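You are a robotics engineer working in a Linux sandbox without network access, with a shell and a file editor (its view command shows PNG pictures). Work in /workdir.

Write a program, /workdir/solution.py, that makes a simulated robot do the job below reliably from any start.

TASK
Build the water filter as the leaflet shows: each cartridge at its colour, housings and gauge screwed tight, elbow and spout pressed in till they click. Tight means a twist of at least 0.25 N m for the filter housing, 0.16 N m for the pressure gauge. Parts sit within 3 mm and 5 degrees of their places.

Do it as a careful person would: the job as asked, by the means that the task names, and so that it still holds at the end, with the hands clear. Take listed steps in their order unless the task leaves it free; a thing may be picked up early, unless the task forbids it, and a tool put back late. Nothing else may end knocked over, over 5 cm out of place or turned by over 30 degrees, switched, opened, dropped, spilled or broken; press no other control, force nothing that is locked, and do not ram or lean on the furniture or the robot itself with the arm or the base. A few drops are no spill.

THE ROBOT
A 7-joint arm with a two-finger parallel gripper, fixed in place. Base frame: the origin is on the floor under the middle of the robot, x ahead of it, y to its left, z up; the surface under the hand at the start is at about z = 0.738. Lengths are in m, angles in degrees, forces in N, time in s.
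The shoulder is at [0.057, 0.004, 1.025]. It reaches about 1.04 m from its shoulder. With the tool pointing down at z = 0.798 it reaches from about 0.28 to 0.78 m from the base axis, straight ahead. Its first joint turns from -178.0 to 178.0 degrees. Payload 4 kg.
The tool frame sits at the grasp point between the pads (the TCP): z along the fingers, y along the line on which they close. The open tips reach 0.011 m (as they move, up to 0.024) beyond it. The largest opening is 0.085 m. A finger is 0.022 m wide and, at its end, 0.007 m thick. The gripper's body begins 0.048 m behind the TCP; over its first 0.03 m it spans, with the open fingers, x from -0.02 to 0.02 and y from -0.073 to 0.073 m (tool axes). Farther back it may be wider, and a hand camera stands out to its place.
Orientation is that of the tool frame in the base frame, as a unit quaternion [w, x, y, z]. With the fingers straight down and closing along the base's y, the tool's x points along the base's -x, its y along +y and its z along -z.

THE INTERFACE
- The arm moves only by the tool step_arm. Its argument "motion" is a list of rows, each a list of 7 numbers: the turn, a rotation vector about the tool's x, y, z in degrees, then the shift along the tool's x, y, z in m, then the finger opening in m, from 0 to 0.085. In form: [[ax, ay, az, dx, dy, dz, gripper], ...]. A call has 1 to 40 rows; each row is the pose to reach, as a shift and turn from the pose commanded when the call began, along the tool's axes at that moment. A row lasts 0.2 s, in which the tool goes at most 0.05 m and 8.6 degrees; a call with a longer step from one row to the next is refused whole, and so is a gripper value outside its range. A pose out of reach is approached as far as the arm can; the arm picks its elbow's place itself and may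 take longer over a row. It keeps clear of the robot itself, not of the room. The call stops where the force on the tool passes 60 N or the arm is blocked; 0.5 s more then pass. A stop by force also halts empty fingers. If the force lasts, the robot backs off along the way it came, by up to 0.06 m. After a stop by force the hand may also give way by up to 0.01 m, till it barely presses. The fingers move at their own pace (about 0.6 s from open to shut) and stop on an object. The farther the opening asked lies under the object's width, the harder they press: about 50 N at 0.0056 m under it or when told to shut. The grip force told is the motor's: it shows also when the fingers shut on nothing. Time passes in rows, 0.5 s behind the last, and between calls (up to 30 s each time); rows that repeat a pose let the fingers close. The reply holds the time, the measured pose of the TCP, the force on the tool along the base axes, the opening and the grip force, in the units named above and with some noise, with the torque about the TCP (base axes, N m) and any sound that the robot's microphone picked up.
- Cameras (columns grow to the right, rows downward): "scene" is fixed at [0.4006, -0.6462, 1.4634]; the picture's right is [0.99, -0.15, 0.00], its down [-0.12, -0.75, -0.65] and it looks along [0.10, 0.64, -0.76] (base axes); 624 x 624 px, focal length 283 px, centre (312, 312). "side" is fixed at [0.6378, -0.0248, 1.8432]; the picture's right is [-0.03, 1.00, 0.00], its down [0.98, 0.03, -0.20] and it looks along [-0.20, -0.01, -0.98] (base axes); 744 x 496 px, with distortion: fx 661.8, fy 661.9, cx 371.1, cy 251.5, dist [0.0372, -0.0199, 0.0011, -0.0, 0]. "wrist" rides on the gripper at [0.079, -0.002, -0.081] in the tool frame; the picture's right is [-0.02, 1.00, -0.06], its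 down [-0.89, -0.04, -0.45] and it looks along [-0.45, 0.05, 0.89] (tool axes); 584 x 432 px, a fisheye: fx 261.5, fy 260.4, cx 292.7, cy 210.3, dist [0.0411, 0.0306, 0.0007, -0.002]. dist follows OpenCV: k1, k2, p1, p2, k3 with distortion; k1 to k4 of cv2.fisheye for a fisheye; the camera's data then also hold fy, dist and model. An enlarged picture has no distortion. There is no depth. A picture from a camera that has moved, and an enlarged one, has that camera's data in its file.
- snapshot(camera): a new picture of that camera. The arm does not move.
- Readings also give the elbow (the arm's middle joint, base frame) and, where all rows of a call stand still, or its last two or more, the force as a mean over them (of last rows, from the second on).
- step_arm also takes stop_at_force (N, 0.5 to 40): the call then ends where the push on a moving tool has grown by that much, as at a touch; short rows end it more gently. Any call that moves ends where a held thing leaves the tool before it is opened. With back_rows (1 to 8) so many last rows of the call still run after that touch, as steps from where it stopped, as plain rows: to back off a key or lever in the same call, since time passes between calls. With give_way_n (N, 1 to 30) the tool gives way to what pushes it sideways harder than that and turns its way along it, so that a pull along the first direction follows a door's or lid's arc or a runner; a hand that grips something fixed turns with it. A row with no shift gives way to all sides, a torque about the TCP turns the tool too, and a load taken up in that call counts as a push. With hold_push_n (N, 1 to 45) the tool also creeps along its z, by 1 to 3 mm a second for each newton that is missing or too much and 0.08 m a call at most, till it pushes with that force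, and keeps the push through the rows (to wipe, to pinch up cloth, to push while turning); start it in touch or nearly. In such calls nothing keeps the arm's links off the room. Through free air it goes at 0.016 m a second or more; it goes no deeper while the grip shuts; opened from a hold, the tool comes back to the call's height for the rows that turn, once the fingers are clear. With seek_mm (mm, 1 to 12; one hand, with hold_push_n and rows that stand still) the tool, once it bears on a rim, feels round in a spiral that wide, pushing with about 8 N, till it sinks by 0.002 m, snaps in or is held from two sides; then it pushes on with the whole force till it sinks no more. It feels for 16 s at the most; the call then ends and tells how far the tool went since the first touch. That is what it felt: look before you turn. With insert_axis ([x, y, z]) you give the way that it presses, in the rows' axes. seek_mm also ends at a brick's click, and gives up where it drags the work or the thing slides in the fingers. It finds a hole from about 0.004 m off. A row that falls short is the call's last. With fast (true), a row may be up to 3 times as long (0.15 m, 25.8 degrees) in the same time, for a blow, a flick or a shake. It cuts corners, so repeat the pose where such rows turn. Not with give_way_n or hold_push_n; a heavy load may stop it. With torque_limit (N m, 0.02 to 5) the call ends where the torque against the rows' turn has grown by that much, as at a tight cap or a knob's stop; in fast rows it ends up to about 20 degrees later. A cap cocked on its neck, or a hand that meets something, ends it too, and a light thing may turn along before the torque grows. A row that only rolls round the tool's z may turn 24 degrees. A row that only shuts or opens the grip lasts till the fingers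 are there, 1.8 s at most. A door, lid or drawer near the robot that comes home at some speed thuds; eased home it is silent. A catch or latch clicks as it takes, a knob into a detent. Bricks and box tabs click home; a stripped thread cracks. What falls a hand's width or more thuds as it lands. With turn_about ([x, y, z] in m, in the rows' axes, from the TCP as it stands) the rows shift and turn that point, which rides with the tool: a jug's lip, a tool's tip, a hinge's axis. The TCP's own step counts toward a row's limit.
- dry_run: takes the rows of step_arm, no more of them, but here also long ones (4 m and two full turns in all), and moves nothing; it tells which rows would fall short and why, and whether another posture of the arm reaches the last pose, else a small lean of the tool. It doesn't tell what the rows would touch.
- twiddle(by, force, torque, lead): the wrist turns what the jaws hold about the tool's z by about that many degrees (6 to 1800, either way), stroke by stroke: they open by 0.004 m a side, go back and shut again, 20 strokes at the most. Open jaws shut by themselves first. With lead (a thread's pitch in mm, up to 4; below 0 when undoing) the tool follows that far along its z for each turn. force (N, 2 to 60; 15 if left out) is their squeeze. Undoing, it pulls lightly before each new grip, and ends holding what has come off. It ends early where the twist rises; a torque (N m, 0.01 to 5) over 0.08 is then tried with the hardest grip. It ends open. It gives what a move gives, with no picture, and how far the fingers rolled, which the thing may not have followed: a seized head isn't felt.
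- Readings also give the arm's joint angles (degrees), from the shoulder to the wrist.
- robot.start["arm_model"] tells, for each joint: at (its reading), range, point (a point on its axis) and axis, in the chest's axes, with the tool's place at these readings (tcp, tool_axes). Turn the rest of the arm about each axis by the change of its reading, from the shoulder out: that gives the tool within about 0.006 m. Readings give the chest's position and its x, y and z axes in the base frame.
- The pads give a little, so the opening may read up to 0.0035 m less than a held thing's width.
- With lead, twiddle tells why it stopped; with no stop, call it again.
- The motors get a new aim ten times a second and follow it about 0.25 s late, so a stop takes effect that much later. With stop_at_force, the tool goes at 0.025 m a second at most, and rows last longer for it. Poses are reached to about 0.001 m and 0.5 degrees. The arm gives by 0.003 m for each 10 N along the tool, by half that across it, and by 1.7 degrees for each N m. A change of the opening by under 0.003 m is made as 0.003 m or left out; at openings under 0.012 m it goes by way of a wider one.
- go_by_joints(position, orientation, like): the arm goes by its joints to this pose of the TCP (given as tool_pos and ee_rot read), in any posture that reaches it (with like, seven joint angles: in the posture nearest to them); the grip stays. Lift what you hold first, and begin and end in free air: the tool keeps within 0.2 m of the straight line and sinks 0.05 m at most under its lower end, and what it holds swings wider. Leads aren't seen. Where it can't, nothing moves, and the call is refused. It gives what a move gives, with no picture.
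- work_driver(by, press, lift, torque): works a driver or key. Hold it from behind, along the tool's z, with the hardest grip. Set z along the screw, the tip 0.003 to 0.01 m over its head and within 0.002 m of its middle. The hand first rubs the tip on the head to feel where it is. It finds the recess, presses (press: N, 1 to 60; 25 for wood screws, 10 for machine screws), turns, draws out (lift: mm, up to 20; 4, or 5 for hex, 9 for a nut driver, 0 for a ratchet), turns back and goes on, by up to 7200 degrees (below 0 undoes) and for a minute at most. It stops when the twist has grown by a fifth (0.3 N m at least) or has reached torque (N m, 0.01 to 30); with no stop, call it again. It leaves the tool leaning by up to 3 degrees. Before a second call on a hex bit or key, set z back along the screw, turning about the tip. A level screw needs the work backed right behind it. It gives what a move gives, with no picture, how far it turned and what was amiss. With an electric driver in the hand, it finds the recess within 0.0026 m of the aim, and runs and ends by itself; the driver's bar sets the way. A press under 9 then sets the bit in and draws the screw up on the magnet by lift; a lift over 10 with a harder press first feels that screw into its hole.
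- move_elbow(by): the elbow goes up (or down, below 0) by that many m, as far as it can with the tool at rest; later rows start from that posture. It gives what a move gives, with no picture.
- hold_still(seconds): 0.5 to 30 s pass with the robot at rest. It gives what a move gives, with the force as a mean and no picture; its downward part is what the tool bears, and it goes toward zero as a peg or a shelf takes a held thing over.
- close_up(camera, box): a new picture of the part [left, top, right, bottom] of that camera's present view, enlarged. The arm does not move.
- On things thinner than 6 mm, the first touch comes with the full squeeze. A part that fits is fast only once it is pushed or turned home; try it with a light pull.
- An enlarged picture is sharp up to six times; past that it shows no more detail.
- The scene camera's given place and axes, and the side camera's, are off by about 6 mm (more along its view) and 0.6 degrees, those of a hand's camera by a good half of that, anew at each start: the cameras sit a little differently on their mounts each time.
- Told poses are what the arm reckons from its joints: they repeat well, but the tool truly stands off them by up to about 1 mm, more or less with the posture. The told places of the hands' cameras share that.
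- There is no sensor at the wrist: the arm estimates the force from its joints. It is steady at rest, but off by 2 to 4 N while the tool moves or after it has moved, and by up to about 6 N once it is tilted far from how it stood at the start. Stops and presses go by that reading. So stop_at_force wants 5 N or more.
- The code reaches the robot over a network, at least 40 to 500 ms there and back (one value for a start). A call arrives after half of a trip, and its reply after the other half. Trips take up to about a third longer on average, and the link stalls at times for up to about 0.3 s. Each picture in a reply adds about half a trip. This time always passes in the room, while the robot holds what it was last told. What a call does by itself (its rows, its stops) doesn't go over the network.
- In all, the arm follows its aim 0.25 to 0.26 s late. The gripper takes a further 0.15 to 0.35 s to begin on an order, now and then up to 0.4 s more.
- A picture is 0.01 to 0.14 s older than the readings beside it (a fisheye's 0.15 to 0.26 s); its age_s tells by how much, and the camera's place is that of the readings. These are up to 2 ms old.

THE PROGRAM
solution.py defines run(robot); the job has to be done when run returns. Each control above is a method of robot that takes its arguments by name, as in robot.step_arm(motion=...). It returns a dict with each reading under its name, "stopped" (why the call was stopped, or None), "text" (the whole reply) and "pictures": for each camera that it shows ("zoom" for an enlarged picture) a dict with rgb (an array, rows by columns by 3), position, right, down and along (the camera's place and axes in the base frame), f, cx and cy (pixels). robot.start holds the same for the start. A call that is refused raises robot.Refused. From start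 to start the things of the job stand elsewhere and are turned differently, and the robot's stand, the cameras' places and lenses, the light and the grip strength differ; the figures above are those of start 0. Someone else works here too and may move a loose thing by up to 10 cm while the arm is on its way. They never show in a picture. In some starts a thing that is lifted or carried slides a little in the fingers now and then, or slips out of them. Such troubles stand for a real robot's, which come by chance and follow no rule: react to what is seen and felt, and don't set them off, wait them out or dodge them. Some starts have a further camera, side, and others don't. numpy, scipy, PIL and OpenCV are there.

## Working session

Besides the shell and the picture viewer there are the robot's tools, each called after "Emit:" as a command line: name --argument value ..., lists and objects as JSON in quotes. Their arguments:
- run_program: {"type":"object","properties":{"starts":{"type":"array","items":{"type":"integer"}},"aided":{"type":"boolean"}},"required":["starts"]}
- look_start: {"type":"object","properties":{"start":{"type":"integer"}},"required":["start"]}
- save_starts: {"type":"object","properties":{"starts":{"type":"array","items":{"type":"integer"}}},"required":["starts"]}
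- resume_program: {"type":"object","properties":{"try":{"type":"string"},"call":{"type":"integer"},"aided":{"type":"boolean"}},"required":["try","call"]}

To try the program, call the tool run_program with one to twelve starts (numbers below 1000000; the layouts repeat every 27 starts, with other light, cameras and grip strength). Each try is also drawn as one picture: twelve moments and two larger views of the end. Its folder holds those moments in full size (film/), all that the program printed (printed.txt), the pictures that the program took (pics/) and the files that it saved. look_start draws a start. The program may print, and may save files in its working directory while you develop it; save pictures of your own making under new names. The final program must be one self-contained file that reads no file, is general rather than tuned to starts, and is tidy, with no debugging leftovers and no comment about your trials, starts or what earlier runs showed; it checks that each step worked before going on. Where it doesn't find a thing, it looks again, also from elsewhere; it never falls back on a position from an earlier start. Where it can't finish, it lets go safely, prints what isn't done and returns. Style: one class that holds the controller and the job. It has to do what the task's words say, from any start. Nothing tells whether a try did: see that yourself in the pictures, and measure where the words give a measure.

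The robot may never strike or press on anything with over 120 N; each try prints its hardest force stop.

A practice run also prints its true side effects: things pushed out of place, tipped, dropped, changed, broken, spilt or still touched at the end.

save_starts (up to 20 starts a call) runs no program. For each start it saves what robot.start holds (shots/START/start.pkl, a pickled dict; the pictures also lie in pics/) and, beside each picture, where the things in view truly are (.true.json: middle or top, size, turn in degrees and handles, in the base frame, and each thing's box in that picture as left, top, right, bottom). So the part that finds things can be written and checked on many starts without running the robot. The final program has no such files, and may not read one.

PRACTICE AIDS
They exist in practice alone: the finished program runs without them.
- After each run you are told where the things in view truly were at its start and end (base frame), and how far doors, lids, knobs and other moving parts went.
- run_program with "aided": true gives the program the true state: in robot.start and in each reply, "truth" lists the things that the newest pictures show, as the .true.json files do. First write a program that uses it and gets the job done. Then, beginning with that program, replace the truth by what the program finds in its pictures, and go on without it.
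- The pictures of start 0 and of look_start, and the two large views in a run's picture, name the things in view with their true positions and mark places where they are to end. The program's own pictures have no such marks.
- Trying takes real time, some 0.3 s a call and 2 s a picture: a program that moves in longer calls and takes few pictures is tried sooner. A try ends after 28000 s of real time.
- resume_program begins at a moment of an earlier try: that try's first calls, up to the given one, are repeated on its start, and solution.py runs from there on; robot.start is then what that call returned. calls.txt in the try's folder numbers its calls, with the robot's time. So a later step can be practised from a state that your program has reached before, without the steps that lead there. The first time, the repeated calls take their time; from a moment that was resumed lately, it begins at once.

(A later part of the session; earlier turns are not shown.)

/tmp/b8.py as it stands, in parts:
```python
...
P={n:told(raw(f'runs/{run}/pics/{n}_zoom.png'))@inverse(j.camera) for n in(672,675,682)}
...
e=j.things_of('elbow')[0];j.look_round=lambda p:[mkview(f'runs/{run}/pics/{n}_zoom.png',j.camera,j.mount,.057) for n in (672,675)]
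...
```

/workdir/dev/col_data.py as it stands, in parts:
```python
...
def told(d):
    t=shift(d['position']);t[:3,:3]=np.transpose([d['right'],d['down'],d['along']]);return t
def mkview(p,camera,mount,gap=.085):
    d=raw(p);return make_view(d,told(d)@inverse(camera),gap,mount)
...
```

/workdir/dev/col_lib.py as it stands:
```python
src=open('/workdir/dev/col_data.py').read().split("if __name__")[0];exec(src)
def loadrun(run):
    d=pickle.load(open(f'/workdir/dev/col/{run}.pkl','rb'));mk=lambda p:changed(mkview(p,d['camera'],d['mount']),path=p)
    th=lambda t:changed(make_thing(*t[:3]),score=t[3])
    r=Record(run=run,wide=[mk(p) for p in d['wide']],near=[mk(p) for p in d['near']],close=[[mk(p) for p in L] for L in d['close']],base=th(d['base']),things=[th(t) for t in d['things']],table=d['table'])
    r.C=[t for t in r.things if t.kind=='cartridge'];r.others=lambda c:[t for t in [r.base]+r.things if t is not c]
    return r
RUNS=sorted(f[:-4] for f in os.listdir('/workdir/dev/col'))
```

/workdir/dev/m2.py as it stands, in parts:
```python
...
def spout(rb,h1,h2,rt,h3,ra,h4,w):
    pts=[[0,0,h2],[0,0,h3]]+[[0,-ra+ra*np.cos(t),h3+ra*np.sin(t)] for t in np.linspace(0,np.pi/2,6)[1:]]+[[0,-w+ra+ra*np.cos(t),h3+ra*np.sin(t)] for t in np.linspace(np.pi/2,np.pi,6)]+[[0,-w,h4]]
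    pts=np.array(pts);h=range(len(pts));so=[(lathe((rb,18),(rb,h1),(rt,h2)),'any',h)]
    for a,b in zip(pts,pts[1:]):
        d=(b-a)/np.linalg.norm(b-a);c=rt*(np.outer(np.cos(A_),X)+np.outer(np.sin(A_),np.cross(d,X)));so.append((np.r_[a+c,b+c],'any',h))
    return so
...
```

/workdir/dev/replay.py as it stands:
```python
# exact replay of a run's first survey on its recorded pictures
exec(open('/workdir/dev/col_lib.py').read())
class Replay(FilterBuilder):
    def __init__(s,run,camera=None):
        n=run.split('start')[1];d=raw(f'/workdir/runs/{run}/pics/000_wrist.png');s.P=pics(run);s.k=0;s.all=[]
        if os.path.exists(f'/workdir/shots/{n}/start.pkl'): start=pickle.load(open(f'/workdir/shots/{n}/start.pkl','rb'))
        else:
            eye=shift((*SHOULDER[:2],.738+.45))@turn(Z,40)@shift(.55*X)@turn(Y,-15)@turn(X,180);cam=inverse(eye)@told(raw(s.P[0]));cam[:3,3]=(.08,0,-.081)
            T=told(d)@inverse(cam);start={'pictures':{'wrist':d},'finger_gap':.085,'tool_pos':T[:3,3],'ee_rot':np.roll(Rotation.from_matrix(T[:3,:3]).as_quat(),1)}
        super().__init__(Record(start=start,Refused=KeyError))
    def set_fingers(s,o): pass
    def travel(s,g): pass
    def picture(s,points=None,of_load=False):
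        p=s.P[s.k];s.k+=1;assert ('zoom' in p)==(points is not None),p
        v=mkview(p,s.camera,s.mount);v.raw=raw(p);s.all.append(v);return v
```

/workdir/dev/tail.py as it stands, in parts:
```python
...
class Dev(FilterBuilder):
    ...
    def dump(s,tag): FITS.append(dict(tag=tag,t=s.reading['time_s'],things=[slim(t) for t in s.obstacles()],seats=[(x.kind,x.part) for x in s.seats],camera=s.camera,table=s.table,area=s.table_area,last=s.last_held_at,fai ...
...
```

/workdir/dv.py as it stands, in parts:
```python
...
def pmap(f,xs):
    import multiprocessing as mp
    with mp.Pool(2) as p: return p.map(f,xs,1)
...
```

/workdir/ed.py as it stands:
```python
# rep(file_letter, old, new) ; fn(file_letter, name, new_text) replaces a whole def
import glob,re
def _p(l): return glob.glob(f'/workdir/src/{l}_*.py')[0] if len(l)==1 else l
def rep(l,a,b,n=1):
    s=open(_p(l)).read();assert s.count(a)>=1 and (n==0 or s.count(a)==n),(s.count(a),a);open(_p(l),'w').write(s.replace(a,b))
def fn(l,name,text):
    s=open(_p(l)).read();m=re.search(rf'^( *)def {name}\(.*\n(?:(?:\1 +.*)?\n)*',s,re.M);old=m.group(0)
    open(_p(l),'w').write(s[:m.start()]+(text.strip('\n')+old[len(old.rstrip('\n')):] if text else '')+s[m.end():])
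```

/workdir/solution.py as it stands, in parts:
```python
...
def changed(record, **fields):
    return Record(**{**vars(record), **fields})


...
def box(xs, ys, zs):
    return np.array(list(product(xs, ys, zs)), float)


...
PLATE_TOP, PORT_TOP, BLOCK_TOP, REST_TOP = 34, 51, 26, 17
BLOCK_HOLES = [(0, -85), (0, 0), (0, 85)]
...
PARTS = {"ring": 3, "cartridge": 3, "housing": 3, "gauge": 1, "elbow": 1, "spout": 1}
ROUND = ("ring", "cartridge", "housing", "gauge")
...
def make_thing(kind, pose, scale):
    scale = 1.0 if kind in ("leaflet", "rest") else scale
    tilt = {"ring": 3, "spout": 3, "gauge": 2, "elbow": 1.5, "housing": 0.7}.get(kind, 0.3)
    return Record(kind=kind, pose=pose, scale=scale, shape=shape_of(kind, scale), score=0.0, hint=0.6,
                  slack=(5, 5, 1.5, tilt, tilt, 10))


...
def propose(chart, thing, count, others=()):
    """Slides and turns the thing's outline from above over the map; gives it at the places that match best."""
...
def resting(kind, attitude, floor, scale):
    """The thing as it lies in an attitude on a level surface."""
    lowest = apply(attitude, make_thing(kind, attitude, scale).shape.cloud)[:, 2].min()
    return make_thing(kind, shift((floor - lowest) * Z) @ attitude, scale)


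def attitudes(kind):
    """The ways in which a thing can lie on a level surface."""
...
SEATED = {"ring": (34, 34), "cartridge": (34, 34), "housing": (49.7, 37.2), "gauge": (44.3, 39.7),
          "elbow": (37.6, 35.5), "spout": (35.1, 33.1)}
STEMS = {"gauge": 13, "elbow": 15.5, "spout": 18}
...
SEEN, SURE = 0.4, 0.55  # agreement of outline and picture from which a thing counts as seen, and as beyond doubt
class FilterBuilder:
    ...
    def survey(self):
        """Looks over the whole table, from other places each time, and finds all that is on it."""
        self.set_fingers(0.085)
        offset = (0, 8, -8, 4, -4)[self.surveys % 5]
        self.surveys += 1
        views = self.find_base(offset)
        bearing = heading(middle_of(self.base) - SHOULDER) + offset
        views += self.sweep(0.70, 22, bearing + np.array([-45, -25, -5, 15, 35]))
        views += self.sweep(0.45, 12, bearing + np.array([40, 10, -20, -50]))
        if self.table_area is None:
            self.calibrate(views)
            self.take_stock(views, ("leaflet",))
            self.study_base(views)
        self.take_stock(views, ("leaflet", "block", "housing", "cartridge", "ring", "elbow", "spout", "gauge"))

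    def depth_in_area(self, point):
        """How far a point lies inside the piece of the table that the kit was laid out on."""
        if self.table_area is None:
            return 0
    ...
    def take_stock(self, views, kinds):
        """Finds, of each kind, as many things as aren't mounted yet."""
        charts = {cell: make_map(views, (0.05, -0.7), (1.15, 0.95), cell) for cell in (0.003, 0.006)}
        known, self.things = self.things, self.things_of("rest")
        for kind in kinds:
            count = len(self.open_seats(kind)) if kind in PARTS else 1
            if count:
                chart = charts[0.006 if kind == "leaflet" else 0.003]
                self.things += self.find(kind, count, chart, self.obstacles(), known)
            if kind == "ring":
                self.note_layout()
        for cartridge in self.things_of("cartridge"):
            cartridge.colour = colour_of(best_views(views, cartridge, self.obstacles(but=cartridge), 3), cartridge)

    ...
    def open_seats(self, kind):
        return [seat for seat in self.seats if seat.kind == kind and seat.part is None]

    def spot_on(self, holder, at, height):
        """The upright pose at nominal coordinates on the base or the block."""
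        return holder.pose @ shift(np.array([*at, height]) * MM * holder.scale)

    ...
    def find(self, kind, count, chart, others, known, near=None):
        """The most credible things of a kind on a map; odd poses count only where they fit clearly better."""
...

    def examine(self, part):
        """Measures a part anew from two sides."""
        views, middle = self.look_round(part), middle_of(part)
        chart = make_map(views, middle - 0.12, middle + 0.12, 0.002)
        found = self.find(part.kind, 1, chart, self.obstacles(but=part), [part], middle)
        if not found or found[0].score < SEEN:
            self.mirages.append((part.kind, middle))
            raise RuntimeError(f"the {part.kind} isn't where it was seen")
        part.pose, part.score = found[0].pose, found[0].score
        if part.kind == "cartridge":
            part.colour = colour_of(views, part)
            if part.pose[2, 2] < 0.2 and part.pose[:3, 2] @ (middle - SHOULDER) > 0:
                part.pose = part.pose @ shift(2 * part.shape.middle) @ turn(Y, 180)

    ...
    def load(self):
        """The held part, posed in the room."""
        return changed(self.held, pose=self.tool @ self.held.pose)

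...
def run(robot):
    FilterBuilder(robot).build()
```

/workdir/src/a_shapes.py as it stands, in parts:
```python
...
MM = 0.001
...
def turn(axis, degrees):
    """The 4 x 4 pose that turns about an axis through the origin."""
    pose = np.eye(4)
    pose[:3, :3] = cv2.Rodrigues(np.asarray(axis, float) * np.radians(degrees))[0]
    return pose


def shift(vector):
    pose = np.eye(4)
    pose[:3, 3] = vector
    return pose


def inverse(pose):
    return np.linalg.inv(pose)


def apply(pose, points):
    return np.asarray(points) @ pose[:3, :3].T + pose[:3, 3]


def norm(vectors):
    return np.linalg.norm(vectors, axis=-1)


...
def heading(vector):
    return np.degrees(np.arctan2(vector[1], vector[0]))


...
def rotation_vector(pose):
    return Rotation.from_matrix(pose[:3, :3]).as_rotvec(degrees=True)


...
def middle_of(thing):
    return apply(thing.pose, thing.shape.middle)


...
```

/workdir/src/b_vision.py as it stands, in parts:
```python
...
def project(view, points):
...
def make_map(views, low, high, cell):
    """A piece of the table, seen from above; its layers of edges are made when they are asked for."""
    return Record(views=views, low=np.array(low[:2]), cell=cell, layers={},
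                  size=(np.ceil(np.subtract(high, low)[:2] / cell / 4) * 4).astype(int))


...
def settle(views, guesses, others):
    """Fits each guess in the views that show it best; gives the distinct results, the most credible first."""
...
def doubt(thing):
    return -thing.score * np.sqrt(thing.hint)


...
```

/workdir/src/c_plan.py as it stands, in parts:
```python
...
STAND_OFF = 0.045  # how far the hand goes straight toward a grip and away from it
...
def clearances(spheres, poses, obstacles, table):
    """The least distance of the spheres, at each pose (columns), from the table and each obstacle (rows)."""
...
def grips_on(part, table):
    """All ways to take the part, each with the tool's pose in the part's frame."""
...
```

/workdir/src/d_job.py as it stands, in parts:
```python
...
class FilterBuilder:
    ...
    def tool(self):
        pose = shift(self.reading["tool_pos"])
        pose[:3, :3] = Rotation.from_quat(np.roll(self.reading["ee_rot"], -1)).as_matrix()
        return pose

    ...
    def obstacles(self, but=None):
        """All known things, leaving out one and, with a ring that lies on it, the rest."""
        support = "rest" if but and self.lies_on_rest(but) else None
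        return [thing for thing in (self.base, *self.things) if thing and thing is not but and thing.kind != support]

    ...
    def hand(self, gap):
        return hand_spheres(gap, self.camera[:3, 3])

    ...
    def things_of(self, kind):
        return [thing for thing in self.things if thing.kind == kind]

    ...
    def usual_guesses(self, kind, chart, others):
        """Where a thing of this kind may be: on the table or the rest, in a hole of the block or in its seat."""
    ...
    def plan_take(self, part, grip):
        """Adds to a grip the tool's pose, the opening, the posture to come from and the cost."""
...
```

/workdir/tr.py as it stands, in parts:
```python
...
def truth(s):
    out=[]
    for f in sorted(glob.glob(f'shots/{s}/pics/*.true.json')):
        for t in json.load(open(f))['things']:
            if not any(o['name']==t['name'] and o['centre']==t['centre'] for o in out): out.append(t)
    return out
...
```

```bash
cd /workdir && cat > /tmp/b9.py <<'EOF'
__name__='x';exec(open('/tmp/b8.py').read())
print('elbow',e.pose[:3,3]*1e3,e.pose[:3,2]*100,e.pose[:3,0]*100,e.score)
L=[]
for g in grips_on(e,j.table):
    T=e.pose@g.local@shift(-STAND_OFF*Z);d=inverse(T)@P[682];L.append((norm(rotation_vector(d)),d[:3,3]*1e3,g,rotation_vector(d)))
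for a,d,g,rv in sorted(L,key=lambda x:x[0])[:4]:
    j.plan_take(e,g);print(g.family,rv,d,round(g.cost,1),clearances(j.hand(g.width+.007),[g.tool@shift(-b*Z) for b in(0,.012,.025,.045)],j.obstacles(but=e),j.table).min(1)*1e3)
print([t.kind for t in j.obstacles(but=e)])
v=mkview(f'runs/{run}/pics/682_zoom.png',j.camera,j.mount,.03);v.raw=raw(f'runs/{run}/pics/682_zoom.png')
print('elbow px',project(v,middle_of(e)))
im=v.raw['rgb'].copy()
for t in j.things_of('elbow')+j.things_of('block'):
    for c in t.shape.corners: cv2.polylines(im,[cv2.convexHull(project(v,apply(t.pose,c)).astype(np.int32))],True,(0,255,0))
F=sorted(glob.glob(f'runs/{run}/film/*'));print([f.split('/')[-1] for f in F])
cv2.imwrite('dev/sheet.png',im[...,::-1])
EOF
./py /tmp/b9.py
```

```text
elbow [ 366.4 -314.6  744.3] [59.4 80.4  1.2] [-79.6  58.6  15. ] 0.8681746636425612
(10, 180) [0.2 0.2 0.2] [ 0.5  0.1 -0.1] inf [ 1.8 30.  30.  -5.4 30.  30. ]
(11, 180) [ 0.2 15.2  0.1] [-14.3   0.1   1.3] inf [ 2.  30.  30.  -5.7 30.  30. ]
(14, 180) [ 0.2 15.2  0.1] [-7.9  0.1  3.8] inf [ 1.  30.  30.  -2.6 30.  30. ]
(11, 180) [-11.7  15.1  -9. ] [-15.1 -12.6   6.2] inf [ 0.1 30.  30.  -4.2 30.  30. ]
['base', 'leaflet', 'block', 'rest', 'spout']
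elbow px [318.3 293.1]
['00_0s.png', '01_44s.png', '02_111s.png', '03_195s.png', '04_276s.png', '05_428s.png', '06_593s.png', '07_909s.png', '08_1068s.png', '09_1248s.png', '10_1584s.png', '11_1843s.png']
```

View /workdir/dev/sheet.png

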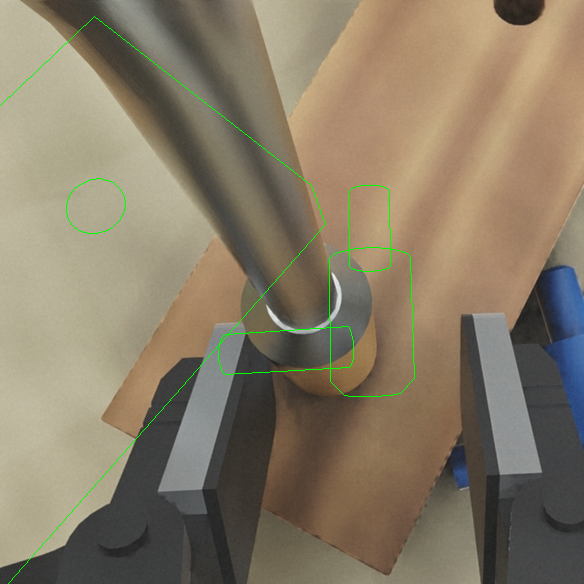

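```bash
cd /workdir && cat > /tmp/b10.py <<'EOF'
exec(open('/workdir/dev/replay.py').read())
def f(run):
    r=loadrun(run);j=W(4);j.base=r.base;j.table=r.table;j.table_area=None;j.things=[t for t in r.things if t.kind=='leaflet']
    for s in j.seats: s.part=None
    chart=make_map(r.wide,(0.05,-0.7),(1.15,0.95),.003);O=j.obstacles()
    G=j.usual_guesses('block',chart,O);F=settle(r.wide,G,O)
    return [(round(-doubt(t),3),round(t.score,2),round(t.hint,2),(middle_of(t)[:2]*1e3).astype(int).tolist(),round(heading(t.pose[:,0])%180)) for t in F[:2]]
R=dict(zip(RUNS,pmap(f,RUNS)));pickle.dump(R,open('/tmp/b10.pkl','wb'))
for k,v in sorted(R.items(),key=lambda kv:kv[1][0][0]-(kv[1][1][0] if len(kv[1])>1 else 0))[:10]: print(k,v)
print(R['042_start1066']);print(np.percentile([v[0][1] for v in R.values()],[0,5,25,50,100]))
EOF
time ./py /tmp/b10.py | sed 's/np.float64//g'
```

```text
042_start1066 [((0.383), 0.57, 0.45, [494, -321], 103), ((0.307), 0.55, 0.31, [657, 644], 82)]
032_start1012 [((0.342), 0.54, 0.41, [492, -321], 103), ((0.214), 0.35, 0.38, [673, 241], 79)]
022_start13 [((0.309), 0.5, 0.39, [493, -320], 103), ((0.168), 0.31, 0.29, [661, 243], 79)]
036_start50 [((0.366), 0.55, 0.44, [632, -312], 92), ((0.206), 0.39, 0.29, [800, 644], 84)]
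038_start1025 [((0.397), 0.52, 0.57, [525, -158], 94), ((0.229), 0.38, 0.35, [520, -452], 92)]
026_start46 [((0.369), 0.51, 0.53, [584, -196], 73), ((0.197), 0.33, 0.36, [556, 797], 91)]
029_start67 [((0.386), 0.58, 0.45, [493, -320], 103), ((0.208), 0.33, 0.4, [663, 242], 79)]
037_start1022 [((0.369), 0.54, 0.47, [632, -313], 91), ((0.189), 0.34, 0.3, [351, -576], 84)]
027_start52 [((0.415), 0.55, 0.56, [517, -339], 81), ((0.234), 0.41, 0.33, [145, 382], 65)]
039_start1043 [((0.433), 0.57, 0.58, [595, 28], 125), ((0.238), 0.38, 0.4, [259, 568], 125)]
[((0.383), 0.57, 0.45, [494, -321], 103), ((0.307), 0.55, 0.31, [657, 644], 82)]
[0.5    0.5195 0.57   0.615  0.74  ]
real	1m2.044s
user	1m54.929s
sys	0m2.802s
```

```bash
cd /workdir; ./mk dev 'MAXSET=2;STOP="ring"'; cat tr.py
```

```text
import json,glob,sys,pickle,os
def truth(s):
    out=[]
    for f in sorted(glob.glob(f'shots/{s}/pics/*.true.json')):
        for t in json.load(open(f))['things']:
            if not any(o['name']==t['name'] and o['centre']==t['centre'] for o in out): out.append(t)
    return out
if __name__=='__main__':
  for s in map(int,sys.argv[1:]):
    d=pickle.load(open(f'shots/{s}/start.pkl','rb'))
    print('==',s,d['tool_pos'],d['ee_rot'],list(d['pictures']),d['pictures']['scene']['position'],d['joint angles'])
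    for t in sorted(truth(s),key=lambda t:t['name']):
        print('  ',t['name'],t['centre'],t['size'],t['yaw'],t['tilt'],t['foot_top_z'],{k:v for k,v in t.items() if k not in('name','centre','size','yaw','tilt','foot_top_z','box')} or '')
```

Emit:
run_program --starts '[1066]' --aided true

```text
start 1066: the program ran to its end; ended at 113 s after 51 calls; force stops 0; side effects: none; picture: runs/044_start1066/film.png
truly, at the start (base frame, m): filter base middle [0.564, 0.079, 0.765], turned -4.0 degrees; sealing ring middle [0.572, 0.259, 0.754], turned 80.0 degrees; white cartridge middle [0.414, -0.224, 0.785], turned 119.0 degrees; sealing ring middle [0.663, 0.247, 0.754], turned 97.0 degrees; black cartridge middle [0.504, 0.278, 0.785], turned 142.0 degrees; sealing ring middle [0.753, 0.228, 0.754], turned 80.0 degrees; orange cartridge middle [0.573, 0.364, 0.785], turned -62.0 degrees; filter housing middle [0.404, -0.115, 0.763], turned 17.0 degrees; filter housing middle [0.701, 0.397, 0.8], turned -90.0 degrees; filter housing middle [0.654, -0.152, 0.763], turned 126.0 degrees; pressure gauge middle [0.493, -0.321, 0.769], turned 150.0 degrees; inlet elbow middle [0.388, -0.303, 0.743], turned 144.0 degrees; swan-neck spout middle [0.581, -0.333, 0.821], turned 13.0 degrees; seal rest middle [0.666, 0.243, 0.744], turned -100.0 degrees
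truly, at the end (base frame, m): filter base middle [0.564, 0.079, 0.765], turned -4.0 degrees; sealing ring middle [0.572, 0.259, 0.754], turned 80.0 degrees; white cartridge middle [0.414, -0.224, 0.785], turned 119.0 degrees; sealing ring middle [0.663, 0.247, 0.754], turned 97.0 degrees; black cartridge middle [0.504, 0.278, 0.785], turned 142.0 degrees; sealing ring middle [0.753, 0.228, 0.754], turned 80.0 degrees; orange cartridge middle [0.573, 0.364, 0.785], turned -62.0 degrees; filter housing middle [0.404, -0.115, 0.763], turned 17.0 degrees; filter housing middle [0.701, 0.397, 0.8], turned -90.0 degrees; filter housing middle [0.654, -0.152, 0.763], turned 126.0 degrees; pressure gauge middle [0.493, -0.321, 0.769], turned 150.0 degrees; inlet elbow middle [0.388, -0.303, 0.743], turned 144.0 degrees; swan-neck spout middle [0.581, -0.333, 0.821], turned 13.0 degrees; seal rest middle [0.666, 0.243, 0.744], turned -100.0 degrees
stop
```

Emit:
save_starts --starts '[1000,1001,1002,1003,1004,1005,1006,1007,1008,1009,1010,1011,1012,1013,1014,1015,1016,1017,1018,1019]'

```text
shots/1000: start.pkl, pics/000_scene.true.json, pics/000_wrist.true.json, pics/000_side.true.json
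shots/1001: start.pkl, pics/000_scene.true.json, pics/000_wrist.true.json, pics/000_side.true.json
shots/1002: start.pkl, pics/000_scene.true.json, pics/000_wrist.true.json, pics/000_side.true.json
shots/1003: start.pkl, pics/000_scene.true.json, pics/000_wrist.true.json, pics/000_side.true.json
shots/1004: start.pkl, pics/000_scene.true.json, pics/000_wrist.true.json, pics/000_side.true.json
shots/1005: start.pkl, pics/000_scene.true.json, pics/000_wrist.true.json, pics/000_side.true.json
shots/1006: start.pkl, pics/000_scene.true.json, pics/000_wrist.true.json, pics/000_side.true.json
shots/1007: start.pkl, pics/000_scene.true.json, pics/000_wrist.true.json, pics/000_side.true.json
shots/1008: start.pkl, pics/000_scene.true.json, pics/000_wrist.true.json, pics/000_side.true.json
shots/1009: start.pkl, pics/000_scene.true.json, pics/000_wrist.true.json, pics/000_side.true.json
shots/1010: start.pkl, pics/000_scene.true.json, pics/000_wrist.true.json, pics/000_side.true.json
shots/1011: start.pkl, pics/000_scene.true.json, pics/000_wrist.true.json, pics/000_side.true.json
shots/1012: start.pkl, pics/000_scene.true.json, pics/000_wrist.true.json, pics/000_side.true.json
shots/1013: start.pkl, pics/000_scene.true.json, pics/000_wrist.true.json, pics/000_side.true.json
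shots/1014: start.pkl, pics/000_scene.true.json, pics/000_wrist.true.json, pics/000_side.true.json
shots/1015: start.pkl, pics/000_scene.true.json, pics/000_wrist.true.json, pics/000_side.true.json
shots/1016: start.pkl, pics/000_scene.true.json, pics/000_wrist.true.json, pics/000_side.true.json
shots/1017: start.pkl, pics/000_scene.true.json, pics/000_wrist.true.json, pics/000_side.true.json
shots/1018: start.pkl, pics/000_scene.true.json, pics/000_wrist.true.json, pics/000_side.true.json
shots/1019: start.pkl, pics/000_scene.true.json, pics/000_wrist.true.json, pics/000_side.true.json
```

Emit:
save_starts --starts '[1020,1021,1022,1023,1024,1025,1026,1032,1054,1055,1056,1057,1058,1059,1060,1061,1062,1063,1064,1065]'

```text
shots/1020: start.pkl, pics/000_scene.true.json, pics/000_wrist.true.json, pics/000_side.true.json
shots/1021: start.pkl, pics/000_scene.true.json, pics/000_wrist.true.json, pics/000_side.true.json
shots/1022: start.pkl, pics/000_scene.true.json, pics/000_wrist.true.json, pics/000_side.true.json
shots/1023: start.pkl, pics/000_scene.true.json, pics/000_wrist.true.json, pics/000_side.true.json
shots/1024: start.pkl, pics/000_scene.true.json, pics/000_wrist.true.json, pics/000_side.true.json
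shots/1025: start.pkl, pics/000_scene.true.json, pics/000_wrist.true.json, pics/000_side.true.json
shots/1026: start.pkl, pics/000_scene.true.json, pics/000_wrist.true.json, pics/000_side.true.json
shots/1032: start.pkl, pics/000_scene.true.json, pics/000_wrist.true.json, pics/000_side.true.json
shots/1054: start.pkl, pics/000_scene.true.json, pics/000_wrist.true.json, pics/000_side.true.json
shots/1055: start.pkl, pics/000_scene.true.json, pics/000_wrist.true.json, pics/000_side.true.json
shots/1056: start.pkl, pics/000_scene.true.json, pics/000_wrist.true.json, pics/000_side.true.json
shots/1057: start.pkl, pics/000_scene.true.json, pics/000_wrist.true.json, pics/000_side.true.json
shots/1058: start.pkl, pics/000_scene.true.json, pics/000_wrist.true.json, pics/000_side.true.json
shots/1059: start.pkl, pics/000_scene.true.json, pics/000_wrist.true.json, pics/000_side.true.json
shots/1060: start.pkl, pics/000_scene.true.json, pics/000_wrist.true.json, pics/000_side.true.json
shots/1061: start.pkl, pics/000_scene.true.json, pics/000_wrist.true.json, pics/000_side.true.json
shots/1062: start.pkl, pics/000_scene.true.json, pics/000_wrist.true.json, pics/000_side.true.json
shots/1063: start.pkl, pics/000_scene.true.json, pics/000_wrist.true.json, pics/000_side.true.json
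shots/1064: start.pkl, pics/000_scene.true.json, pics/000_wrist.true.json, pics/000_side.true.json
shots/1065: start.pkl, pics/000_scene.true.json, pics/000_wrist.true.json, pics/000_side.true.json
```

```bash
cd /workdir && ./mk && grep stock runs/043_start1066/log.txt
```

```text
grep: runs/043_start1066/log.txt: No such file or directory
```

```bash
cd /workdir && grep "stock\|calib" runs/044_start1066/log.txt; python - <<'EOF'
import cv2,glob,numpy as np
A=sorted(glob.glob('runs/042_start1066/pics/0[0-6]*.png'))[3:];B=sorted(glob.glob('runs/044_start1066/pics/0[0-6]*.png'))[3:]
print([round(float(abs(cv2.imread(a).astype(int)-cv2.imread(b)).mean()),1) for a,b in zip(A,B)])
EOF
sed -n 48,56p runs/042_start1066/calls.txt | tr '\n' ';'
```

```text
  66.5 calibrate 12 0.75 s 0.982 [3.1 1.5 3.7] [-1.7 -3.4  3.5] err [-0.1 -0.3  1.7] tilt 0.0/0 yaw -4.4/-4.0
  66.5 stock 1s leaf:0.46/0.84@[875 -62 874]t0
 112.2 calibrate 16 0.76 s 0.984 [ 3.2 -0.1  4.5] [-2.0 -3.1  4.0] err [ 0.8 -0.8 -0.0] tilt 0.0/0 yaw -4.4/-4.0
 112.2 stock 26s leaf:0.46/0.84@[876 -63 874]t0 bloc:0.45/0.55@[ 494 -321  747]t0 hous:0.52/0.67@[ 655 -152  761]t90 hous:0.63/0.62@[ 404 -114  761]t91 hous:0.60/0.59@[701 397 799]t0 cart:0.83/0.82@[573 363 785]t0 cart:0.87/0.79@[ 414 -224  784]t0 cart:0.72/0.79@[504 278 784]t0 ring:0.60/0.57@[663 247 753]t0 ring:0.63/0.54@[572 259 753]t1 ring:0.57/0.54@[753 228 753]t0 rest:0.60/0.00@[663 244 744]t0 elbo:0.78/0.61@[ 389 -304  742]t90 spou:0.60/0.69@[ 581 -333  818]t4 gaug:0.40/0.65@[ 493 -321  767]t0
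[3.0, 1.0, 2.7, 4.0, 4.2, 3.1, 2.0, 3.3, 4.4, 5.7, 2.4, 3.8, 3.8, 5.3, 8.4, 6.6]
48 100.7 s close_up;49 110.9 s go_by_joints;50 112.2 s hold_still;51 112.5 s close_up;52 145.6 s go_by_joints;53 146.9 s hold_still;54 147.2 s close_up;55 152.0 s go_by_joints;56 153.3 s hold_still;
```

```bash
cd /workdir && cat > /tmp/b11.py <<'EOF'
__name__='x';exec(open('/tmp/b8.py').read())
for n in(516,519,672,675):
    T=told(raw(f'runs/{run}/pics/{n}_zoom.png'))@inverse(j.camera)
    print(n,(T@shift(j.camera[:3,3])@turn(Y,-10)@shift(.26*Z))[:3,3]*1e3)
print('table',j.table*1e3)
# how the block's rank varies with tiny changes of the calibration
r=loadrun(run);k=W(4);k.base=r.base;k.table_area=None;k.things=[t for t in r.things if t.kind=='leaflet']
for s in k.seats: s.part=None
for dz in(-.6,-.3,-.2,-.1,0,.1,.3,.6):
    k.table=j.table+dz*MM
    chart=make_map(r.wide,(0.05,-0.7),(1.15,0.95),.003);O=k.obstacles()
    F=settle(r.wide,k.usual_guesses('block',chart,O),O)
    print(dz,[(float(round(-doubt(t),3)),float(round(t.score,2)),round(t.hint,2),(middle_of(t)[:2]*1e3).astype(int).tolist()) for t in F[:2]])
EOF
./py /tmp/b11.py
```

```text
516 [ 493.1 -323.8  754.9]
519 [ 492.  -324.2  754.5]
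672 [ 389.6 -304.5  742.2]
675 [ 389.2 -304.4  742.4]
table 735.1892135819679
-0.6 [(0.32, 0.56, 0.33, [657, 645]), (0.294, 0.44, 0.45, [493, -318])]
-0.3 [(0.319, 0.56, 0.33, [657, 644]), (0.294, 0.44, 0.45, [493, -318])]
-0.2 [(0.381, 0.57, 0.45, [494, -321]), (0.316, 0.55, 0.33, [657, 644])]
-0.1 [(0.38, 0.56, 0.45, [494, -321]), (0.307, 0.55, 0.31, [657, 644])]
0 [(0.314, 0.55, 0.33, [657, 644]), (0.295, 0.44, 0.45, [493, -318])]
0.1 [(0.313, 0.55, 0.33, [657, 644]), (0.292, 0.44, 0.45, [493, -318])]
0.3 [(0.316, 0.55, 0.33, [657, 644]), (0.293, 0.44, 0.45, [493, -318])]
0.6 [(0.382, 0.57, 0.45, [494, -321]), (0.312, 0.54, 0.33, [657, 644])]
```

```bash
cd /workdir; cat > /tmp/b12.py <<'EOF'
from tr import truth
import os,numpy as np
R=[];tl=[]
for s in sorted(map(int,os.listdir('shots'))):
    T={t['name']:t for t in truth(s)}
    if 'swan-neck spout' in T: tl.append(T['swan-neck spout']['tilt'])
    if 'fitting block' in T:
        k=max(T['filter base']['size'])/.32;R.append([k,*np.sort(T['fitting block']['size'])*1e3])
R=np.array(R);print(len(R),np.corrcoef(R.T)[0].round(2));print((R[:,1:]/R[:,:1]).mean(0),(R[:,1:]/R[:,:1]).std(0),R[:,1:].std(0));print(np.bincount(np.array(tl,int)))
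EOF
./py /tmp/b12.py
cat > dev/audit.py <<'EOF'
# first surveys of the unaided runs against the truth
exec(open('/workdir/dev/replay.py').read())
from tr import truth
def f(run):
  try:
    j=Replay(run);j.survey();T=truth(run.split('start')[1]);out=[]
    for t in j.things:
        c=[x['centre'] for x in T if t.kind in x['name']]
        out.append((t.kind,t.score,t.hint,min(norm(middle_of(t)-c))*1e3 if c else np.nan,t.pose))
    j.all=[];pickle.dump({k:v for k,v in vars(j).items() if k not in('robot','lens')},open(f'/workdir/dev/surv/{run}.pkl','wb'))
    return out
  except Exception as e: print(run,repr(e));return []
U={r.split('start')[1]:r for r in sorted(os.listdir('runs')) if r[:3] in('030','031','032','037','038','040','041','042') and os.path.exists('shots/'+r.split('start')[1])}
U=list(U.values());pickle.dump(dict(zip(U,pmap(f,U))),open('/tmp/audit.pkl','wb'))
EOF
mkdir -p dev/surv; ./py dev/audit.py; cat > /tmp/b13.py <<'EOF'
import pickle,numpy as np
R=pickle.load(open('/tmp/audit.pkl','rb'));np.set_printoptions(precision=2,suppress=True,linewidth=170)
for kind in ("leaflet","block","housing","cartridge","ring","elbow","spout","gauge"):
    A=np.array([x[1:4] for v in R.values() for x in v if x[0]==kind]);print(kind,len(A),'score',np.percentile(A[:,0],[0,5,50]),'err',np.nanpercentile(A[:,2],[50,95,100]))
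print([(k[9:],x[0],round(float(x[1]),2),int(x[3])) for k,v in R.items() for x in v if x[0] not in('rest','leaflet') and x[3]>5])
EOF
python /tmp/b13.py
```

```text
40 [1.   0.98 0.99 1.  ]
[ 25.99460615  60.01601929 229.98745652] [0.28764601 0.25604723 0.39571602] [1.23465582 2.52376207 9.91082111]
[ 0  0  0  0 74  7]
Still running in the background as job /tmp/bash_jobs.1000/88112949633f (pid 11279).
```

```bash
cd /workdir && J=/tmp/bash_jobs.1000/88112949633f; for i in $(seq 110); do [ -f $J/rc ] && break; sleep 5; done; cat $J/stdout $J/stderr | tail -15; ls dev/surv | wc -l; cmp solution.py dev/keep/candidateD.py
```

```text
40 [1.   0.98 0.99 1.  ]
[ 25.99460615  60.01601929 229.98745652] [0.28764601 0.25604723 0.39571602] [1.23465582 2.52376207 9.91082111]
[ 0  0  0  0 74  7]
leaflet 41 score [0.61 0.66 0.73] err [2.56 4.34 4.77]
block 41 score [0.5  0.52 0.61] err [1.2  2.37 3.19]
housing 123 score [0.48 0.57 0.67] err [1.35 2.43 2.89]
cartridge 123 score [0.63 0.69 0.77] err [1.08 2.   2.62]
ring 123 score [0.41 0.45 0.53] err [1.11 2.32 3.29]
elbow 41 score [0.57 0.6  0.68] err [1.24 2.1  2.31]
spout 41 score [0.48 0.51 0.6 ] err [2.42 4.01 5.57]
gauge 41 score [0.36 0.4  0.6 ] err [  1.37   2.59 524.33]
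[('1001', 'gauge', 0.38, 524), ('1032', 'spout', 0.52, 5)]
41
```

```bash
cd /workdir && cat > /tmp/e.py <<'EOF'
from ed import *
fn('d','usual_guesses','''    def holes_for(self, kind, block):
        """The poses in which a fitting can stand in the block."""
        return [self.spot_on(block, at, BLOCK_TOP - STEMS[kind]) for at in BLOCK_HOLES if kind in STEMS]

    def standing_guesses(self, kind, holes):
        """A thing of this kind as it may stand in each of the holes, turned any way."""
        tilt = {"ring": 8, "spout": 3}.get(kind, 1.5)
        return [changed(make_thing(kind, hole @ turn(Z, yaw) @ turn(X, 3 * (kind == "spout")), self.base.scale),
                        slack=(3, 3, 2, tilt, tilt, 10), hint=0.4 if kind == "gauge" else 0.6)
                for hole in holes for yaw in range(0, 360, 360 if kind in ROUND else 15)]

    def usual_guesses(self, kind, chart, others):
        """Where a thing of this kind may be: on the table or the rest, in a hole of the block or in its seat."""
        scale, count = self.base.scale, 8 if chart.size.max() > 200 else 3
        floors = (0, REST_TOP) if kind == "ring" else (0,)
        lying = [guess for attitude, floor in product(attitudes(kind), floors)
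                 for guess in propose(chart, resting(kind, attitude, self.table + floor * MM, scale), count, others)]
        holes = [hole for block in self.things_of("block") for hole in self.holes_for(kind, block)]
        if kind == self.next_kind:
            holes += [self.spot_on(self.base, seat.at, z) for seat in self.open_seats(kind) for z in set(SEATED[kind])]
        low, high = chart.low, chart.low + chart.size * chart.cell
        on_chart = [hole for hole in holes if np.all((low < hole[:2, 3]) & (hole[:2, 3] < high))]
        return lying + self.standing_guesses(kind, on_chart)
''')
rep('d','''    def examine(self, part):
''','''    def find_block(self, chart, known):
        """Of the things that look like the fitting block, the one that the spout stands in, or else the likeliest.

        Each is fitted again from all sides, since its upper and lower edges are easily taken for each other.
        """
        def spout_score(block):
            guesses = self.standing_guesses("spout", self.holes_for("spout", block))
            return max([SEEN] + [spout.score for spout in settle(chart.views, guesses, [block, *others])])

        others = self.obstacles()
        nudged = [changed(block, pose=block.pose @ shift(nudge * MM)) for nudge in box((0, -3, 3), (0, -3, 3), [0])
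                  for block in found]
        return sorted(settle(chart.views, nudged, others), key=spout_score, reverse=True)[:1]

    def examine(self, part):
''')
rep('d','''        nudged = [changed(block, pose=block.pose @ shift(nudge * MM)) for nudge in box((0, -3, 3), (0, -3, 3), [0])
                  for block in found]
''','''        nudged = [changed(block, pose=block.pose @ shift(nudge * MM))
                  for block in self.find("block", 3, chart, others, known) for nudge in box((0, -3, 3), (0, -3, 3), [0])]
''')
rep('d','''            count = len(self.open_seats(kind)) if kind in PARTS else 1
            if count:
                chart = charts[0.006 if kind == "leaflet" else 0.003]
                self.things += self.find(kind, count, chart, self.obstacles(), known)
''','''            count = len(self.open_seats(kind)) if kind in PARTS else 1
            chart = charts[0.006 if kind == "leaflet" else 0.003]
            if kind == "block":
                self.things += self.find_block(chart, known)
            elif count:
                self.things += self.find(kind, count, chart, self.obstacles(), known)
''')
rep('d','''        """Looks over the whole table, from other places each time, and finds all that is on it."""
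''','''        """Looks over the whole table, from other places each time, and finds all that is on it.

        The work doesn't begin on one look that leaves a thing in doubt, for it may stand in the hand's way.
        """
''')
rep('d','''        self.take_stock(views, ("leaflet", "block", "housing", "cartridge", "ring", "elbow", "spout", "gauge"))
''','''        self.take_stock(views, ("leaflet", "block", "housing", "cartridge", "ring", "elbow", "spout", "gauge"))
        seen = [thing.kind for thing in self.things if thing.score > SEEN]
        if self.surveys == 1 and any(seen.count(kind) < PARTS.get(kind, 1) for kind in ("leaflet", "block", *PARTS)):
            self.survey()
''')
EOF
PYTHONPATH=. python /tmp/e.py && ./mk && python /tmp/lint.py; awk 'length>120' solution.py
cat > /tmp/b14.py <<'EOF'
exec(open('/workdir/dev/replay.py').read())
def f(a):
    run,dz=a;r=loadrun(run);j=W(4);j.base=r.base;j.table=r.table+dz*MM;j.table_area=None;j.things=[t for t in r.things if t.kind=='leaflet']
    for s in j.seats: s.part=None
    chart=make_map(r.wide,(0.05,-0.7),(1.15,0.95),.003);old=[t for t in r.things if t.kind=='block'][0];S=[]
    global settle
    real=settle
    def spy(v,g,o):
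        F=real(v,g,o)
        if g and g[0].kind=='spout': S.append((norm(middle_of(o[0])-middle_of(old))<.02,max([0]+[t.score for t in F])))
        return F
    settle=spy;t=time.process_time();b=j.find_block(chart,[])[0];settle=real
    return [norm(middle_of(b)-middle_of(old))*1e3,b.score,b.score-old.score,max([0]+[s for ok,s in S if ok]),max([0]+[s for ok,s in S if not ok]),time.process_time()-t]
np.set_printoptions(precision=2)
print(np.array(pmap(f,[('042_start1066',dz) for dz in(-.6,-.3,-.1,0,.1,.3)])))
A=np.array(pmap(f,[(r,0) for r in RUNS[::2]]));print(np.percentile(A,[0,5,50,95,100],axis=0))
EOF
timeout 560 ./py /tmp/b14.py
```

```text
unused ['run', '__init__']
attrs []
                  for block in self.find("block", 3, chart, others, known) for nudge in box((0, -3, 3), (0, -3, 3), [0])]
[[ 0.36  0.57  0.    0.67  0.32 18.28]
 [ 0.31  0.57  0.    0.68  0.33 18.22]
 [ 0.25  0.57  0.    0.67  0.32 18.69]
 [ 0.24  0.57  0.    0.68  0.31 18.52]
 [ 0.25  0.57  0.    0.67  0.32 18.51]
 [ 0.11  0.57  0.    0.67  0.32 18.61]]
[[  0.05   0.31  -0.19   0.47   0.     6.63]
 [  0.1    0.52  -0.     0.5    0.22  11.54]
 [  0.25   0.63   0.     0.59   0.34  12.81]
 [  0.69   0.72   0.01   0.66   0.47  18.75]
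 [347.08   0.74   0.03   0.7    0.5   19.21]]
```

```bash
cd /workdir && cat > /tmp/e.py <<'EOF'
from ed import *
fn('d','find_block','''    def find_block(self, chart, known):
        """Of the things that look like the fitting block, the likeliest, where a spout standing in it counts too.

        Each is fitted again from all sides, since its upper and lower edges are easily taken for each other.
        """
        def joint_doubt(block):
            spouts = settle(chart.views, self.standing_guesses("spout", self.holes_for("spout", block)), [block, *others])
            return doubt(block) * max([SEEN] + [spout.score for spout in spouts])

        others, nudges = self.obstacles(), box((0, -3, 3), (0, -3, 3), [0]) * MM
        guesses = [changed(block, pose=block.pose @ shift(nudge))
                   for block, nudge in product(self.find("block", 3, chart, others, known), nudges)]
        return sorted(settle(chart.views, guesses, others), key=joint_doubt)[:1]
''')
rep('d','''            spouts = settle(chart.views, self.standing_guesses("spout", self.holes_for("spout", block)), [block, *others])
''','''            holes = self.holes_for("spout", block)
            spouts = settle(chart.views, self.standing_guesses("spout", holes), [block, *others])
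''')
EOF
PYTHONPATH=. python /tmp/e.py && ./mk && python /tmp/lint.py; awk 'length>120' solution.py
cat > /tmp/b14.py <<'EOF'
exec(open('/workdir/dev/replay.py').read())
def f(a):
    run,dz=a;r=loadrun(run);j=W(4);j.base=r.base;j.table=r.table+dz*MM;j.table_area=None;j.things=[t for t in r.things if t.kind=='leaflet']
    for s in j.seats: s.part=None
    chart=make_map(r.wide,(0.05,-0.7),(1.15,0.95),.003);old=[t for t in r.things if t.kind=='block'][0];S=[]
    global settle
    real=settle
    def spy(v,g,o):
        F=real(v,g,o)
        if g and g[0].kind=='spout': S.append((norm(middle_of(o[0])-middle_of(old))<.02,-doubt(o[0])*max([SEEN]+[t.score for t in F])))
        return F
    settle=spy;b=j.find_block(chart,[])[0];settle=real
    return [norm(middle_of(b)-middle_of(old))*1e3,b.score,max([0]+[s for ok,s in S if not ok])/max([1e-6]+[s for ok,s in S if ok])]
np.set_printoptions(precision=2)
print(np.array(pmap(f,[('042_start1066',dz) for dz in(-1.2,-.9,-.6,-.3,.3,.6,.9,1.2)])).T)
A=np.array(pmap(f,[(r,0) for r in RUNS]));print(len(A),np.percentile(A,[0,5,50,95,100],axis=0).T)
EOF
./py /tmp/b14.py > /tmp/b14.out 2>&1; cat /tmp/b14.out
```

```text
unused ['run', '__init__']
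attrs []
Still running in the background as job /tmp/bash_jobs.1000/20d31d575e2b (pid 11495).
```

```bash
for i in $(seq 112); do pgrep -f b14.py >/dev/null || break; sleep 5; done; cat /tmp/b14.out
```

```text
[[0.51 0.44 0.36 0.31 0.11 0.11 0.08 0.12]
 [0.57 0.57 0.57 0.57 0.57 0.57 0.57 0.57]
 [0.51 0.5  0.48 0.5  0.5  0.5  0.49 0.49]]
80 [[0.05 0.1  0.26 0.5  0.79]
 [0.5  0.53 0.62 0.71 0.74]
 [0.   0.17 0.28 0.45 0.53]]
```

```bash
cd /workdir && cp solution.py dev/keep/candidateE.py; tail -3 solution.py
```

```text
def run(robot):
    FilterBuilder(robot).build()
```

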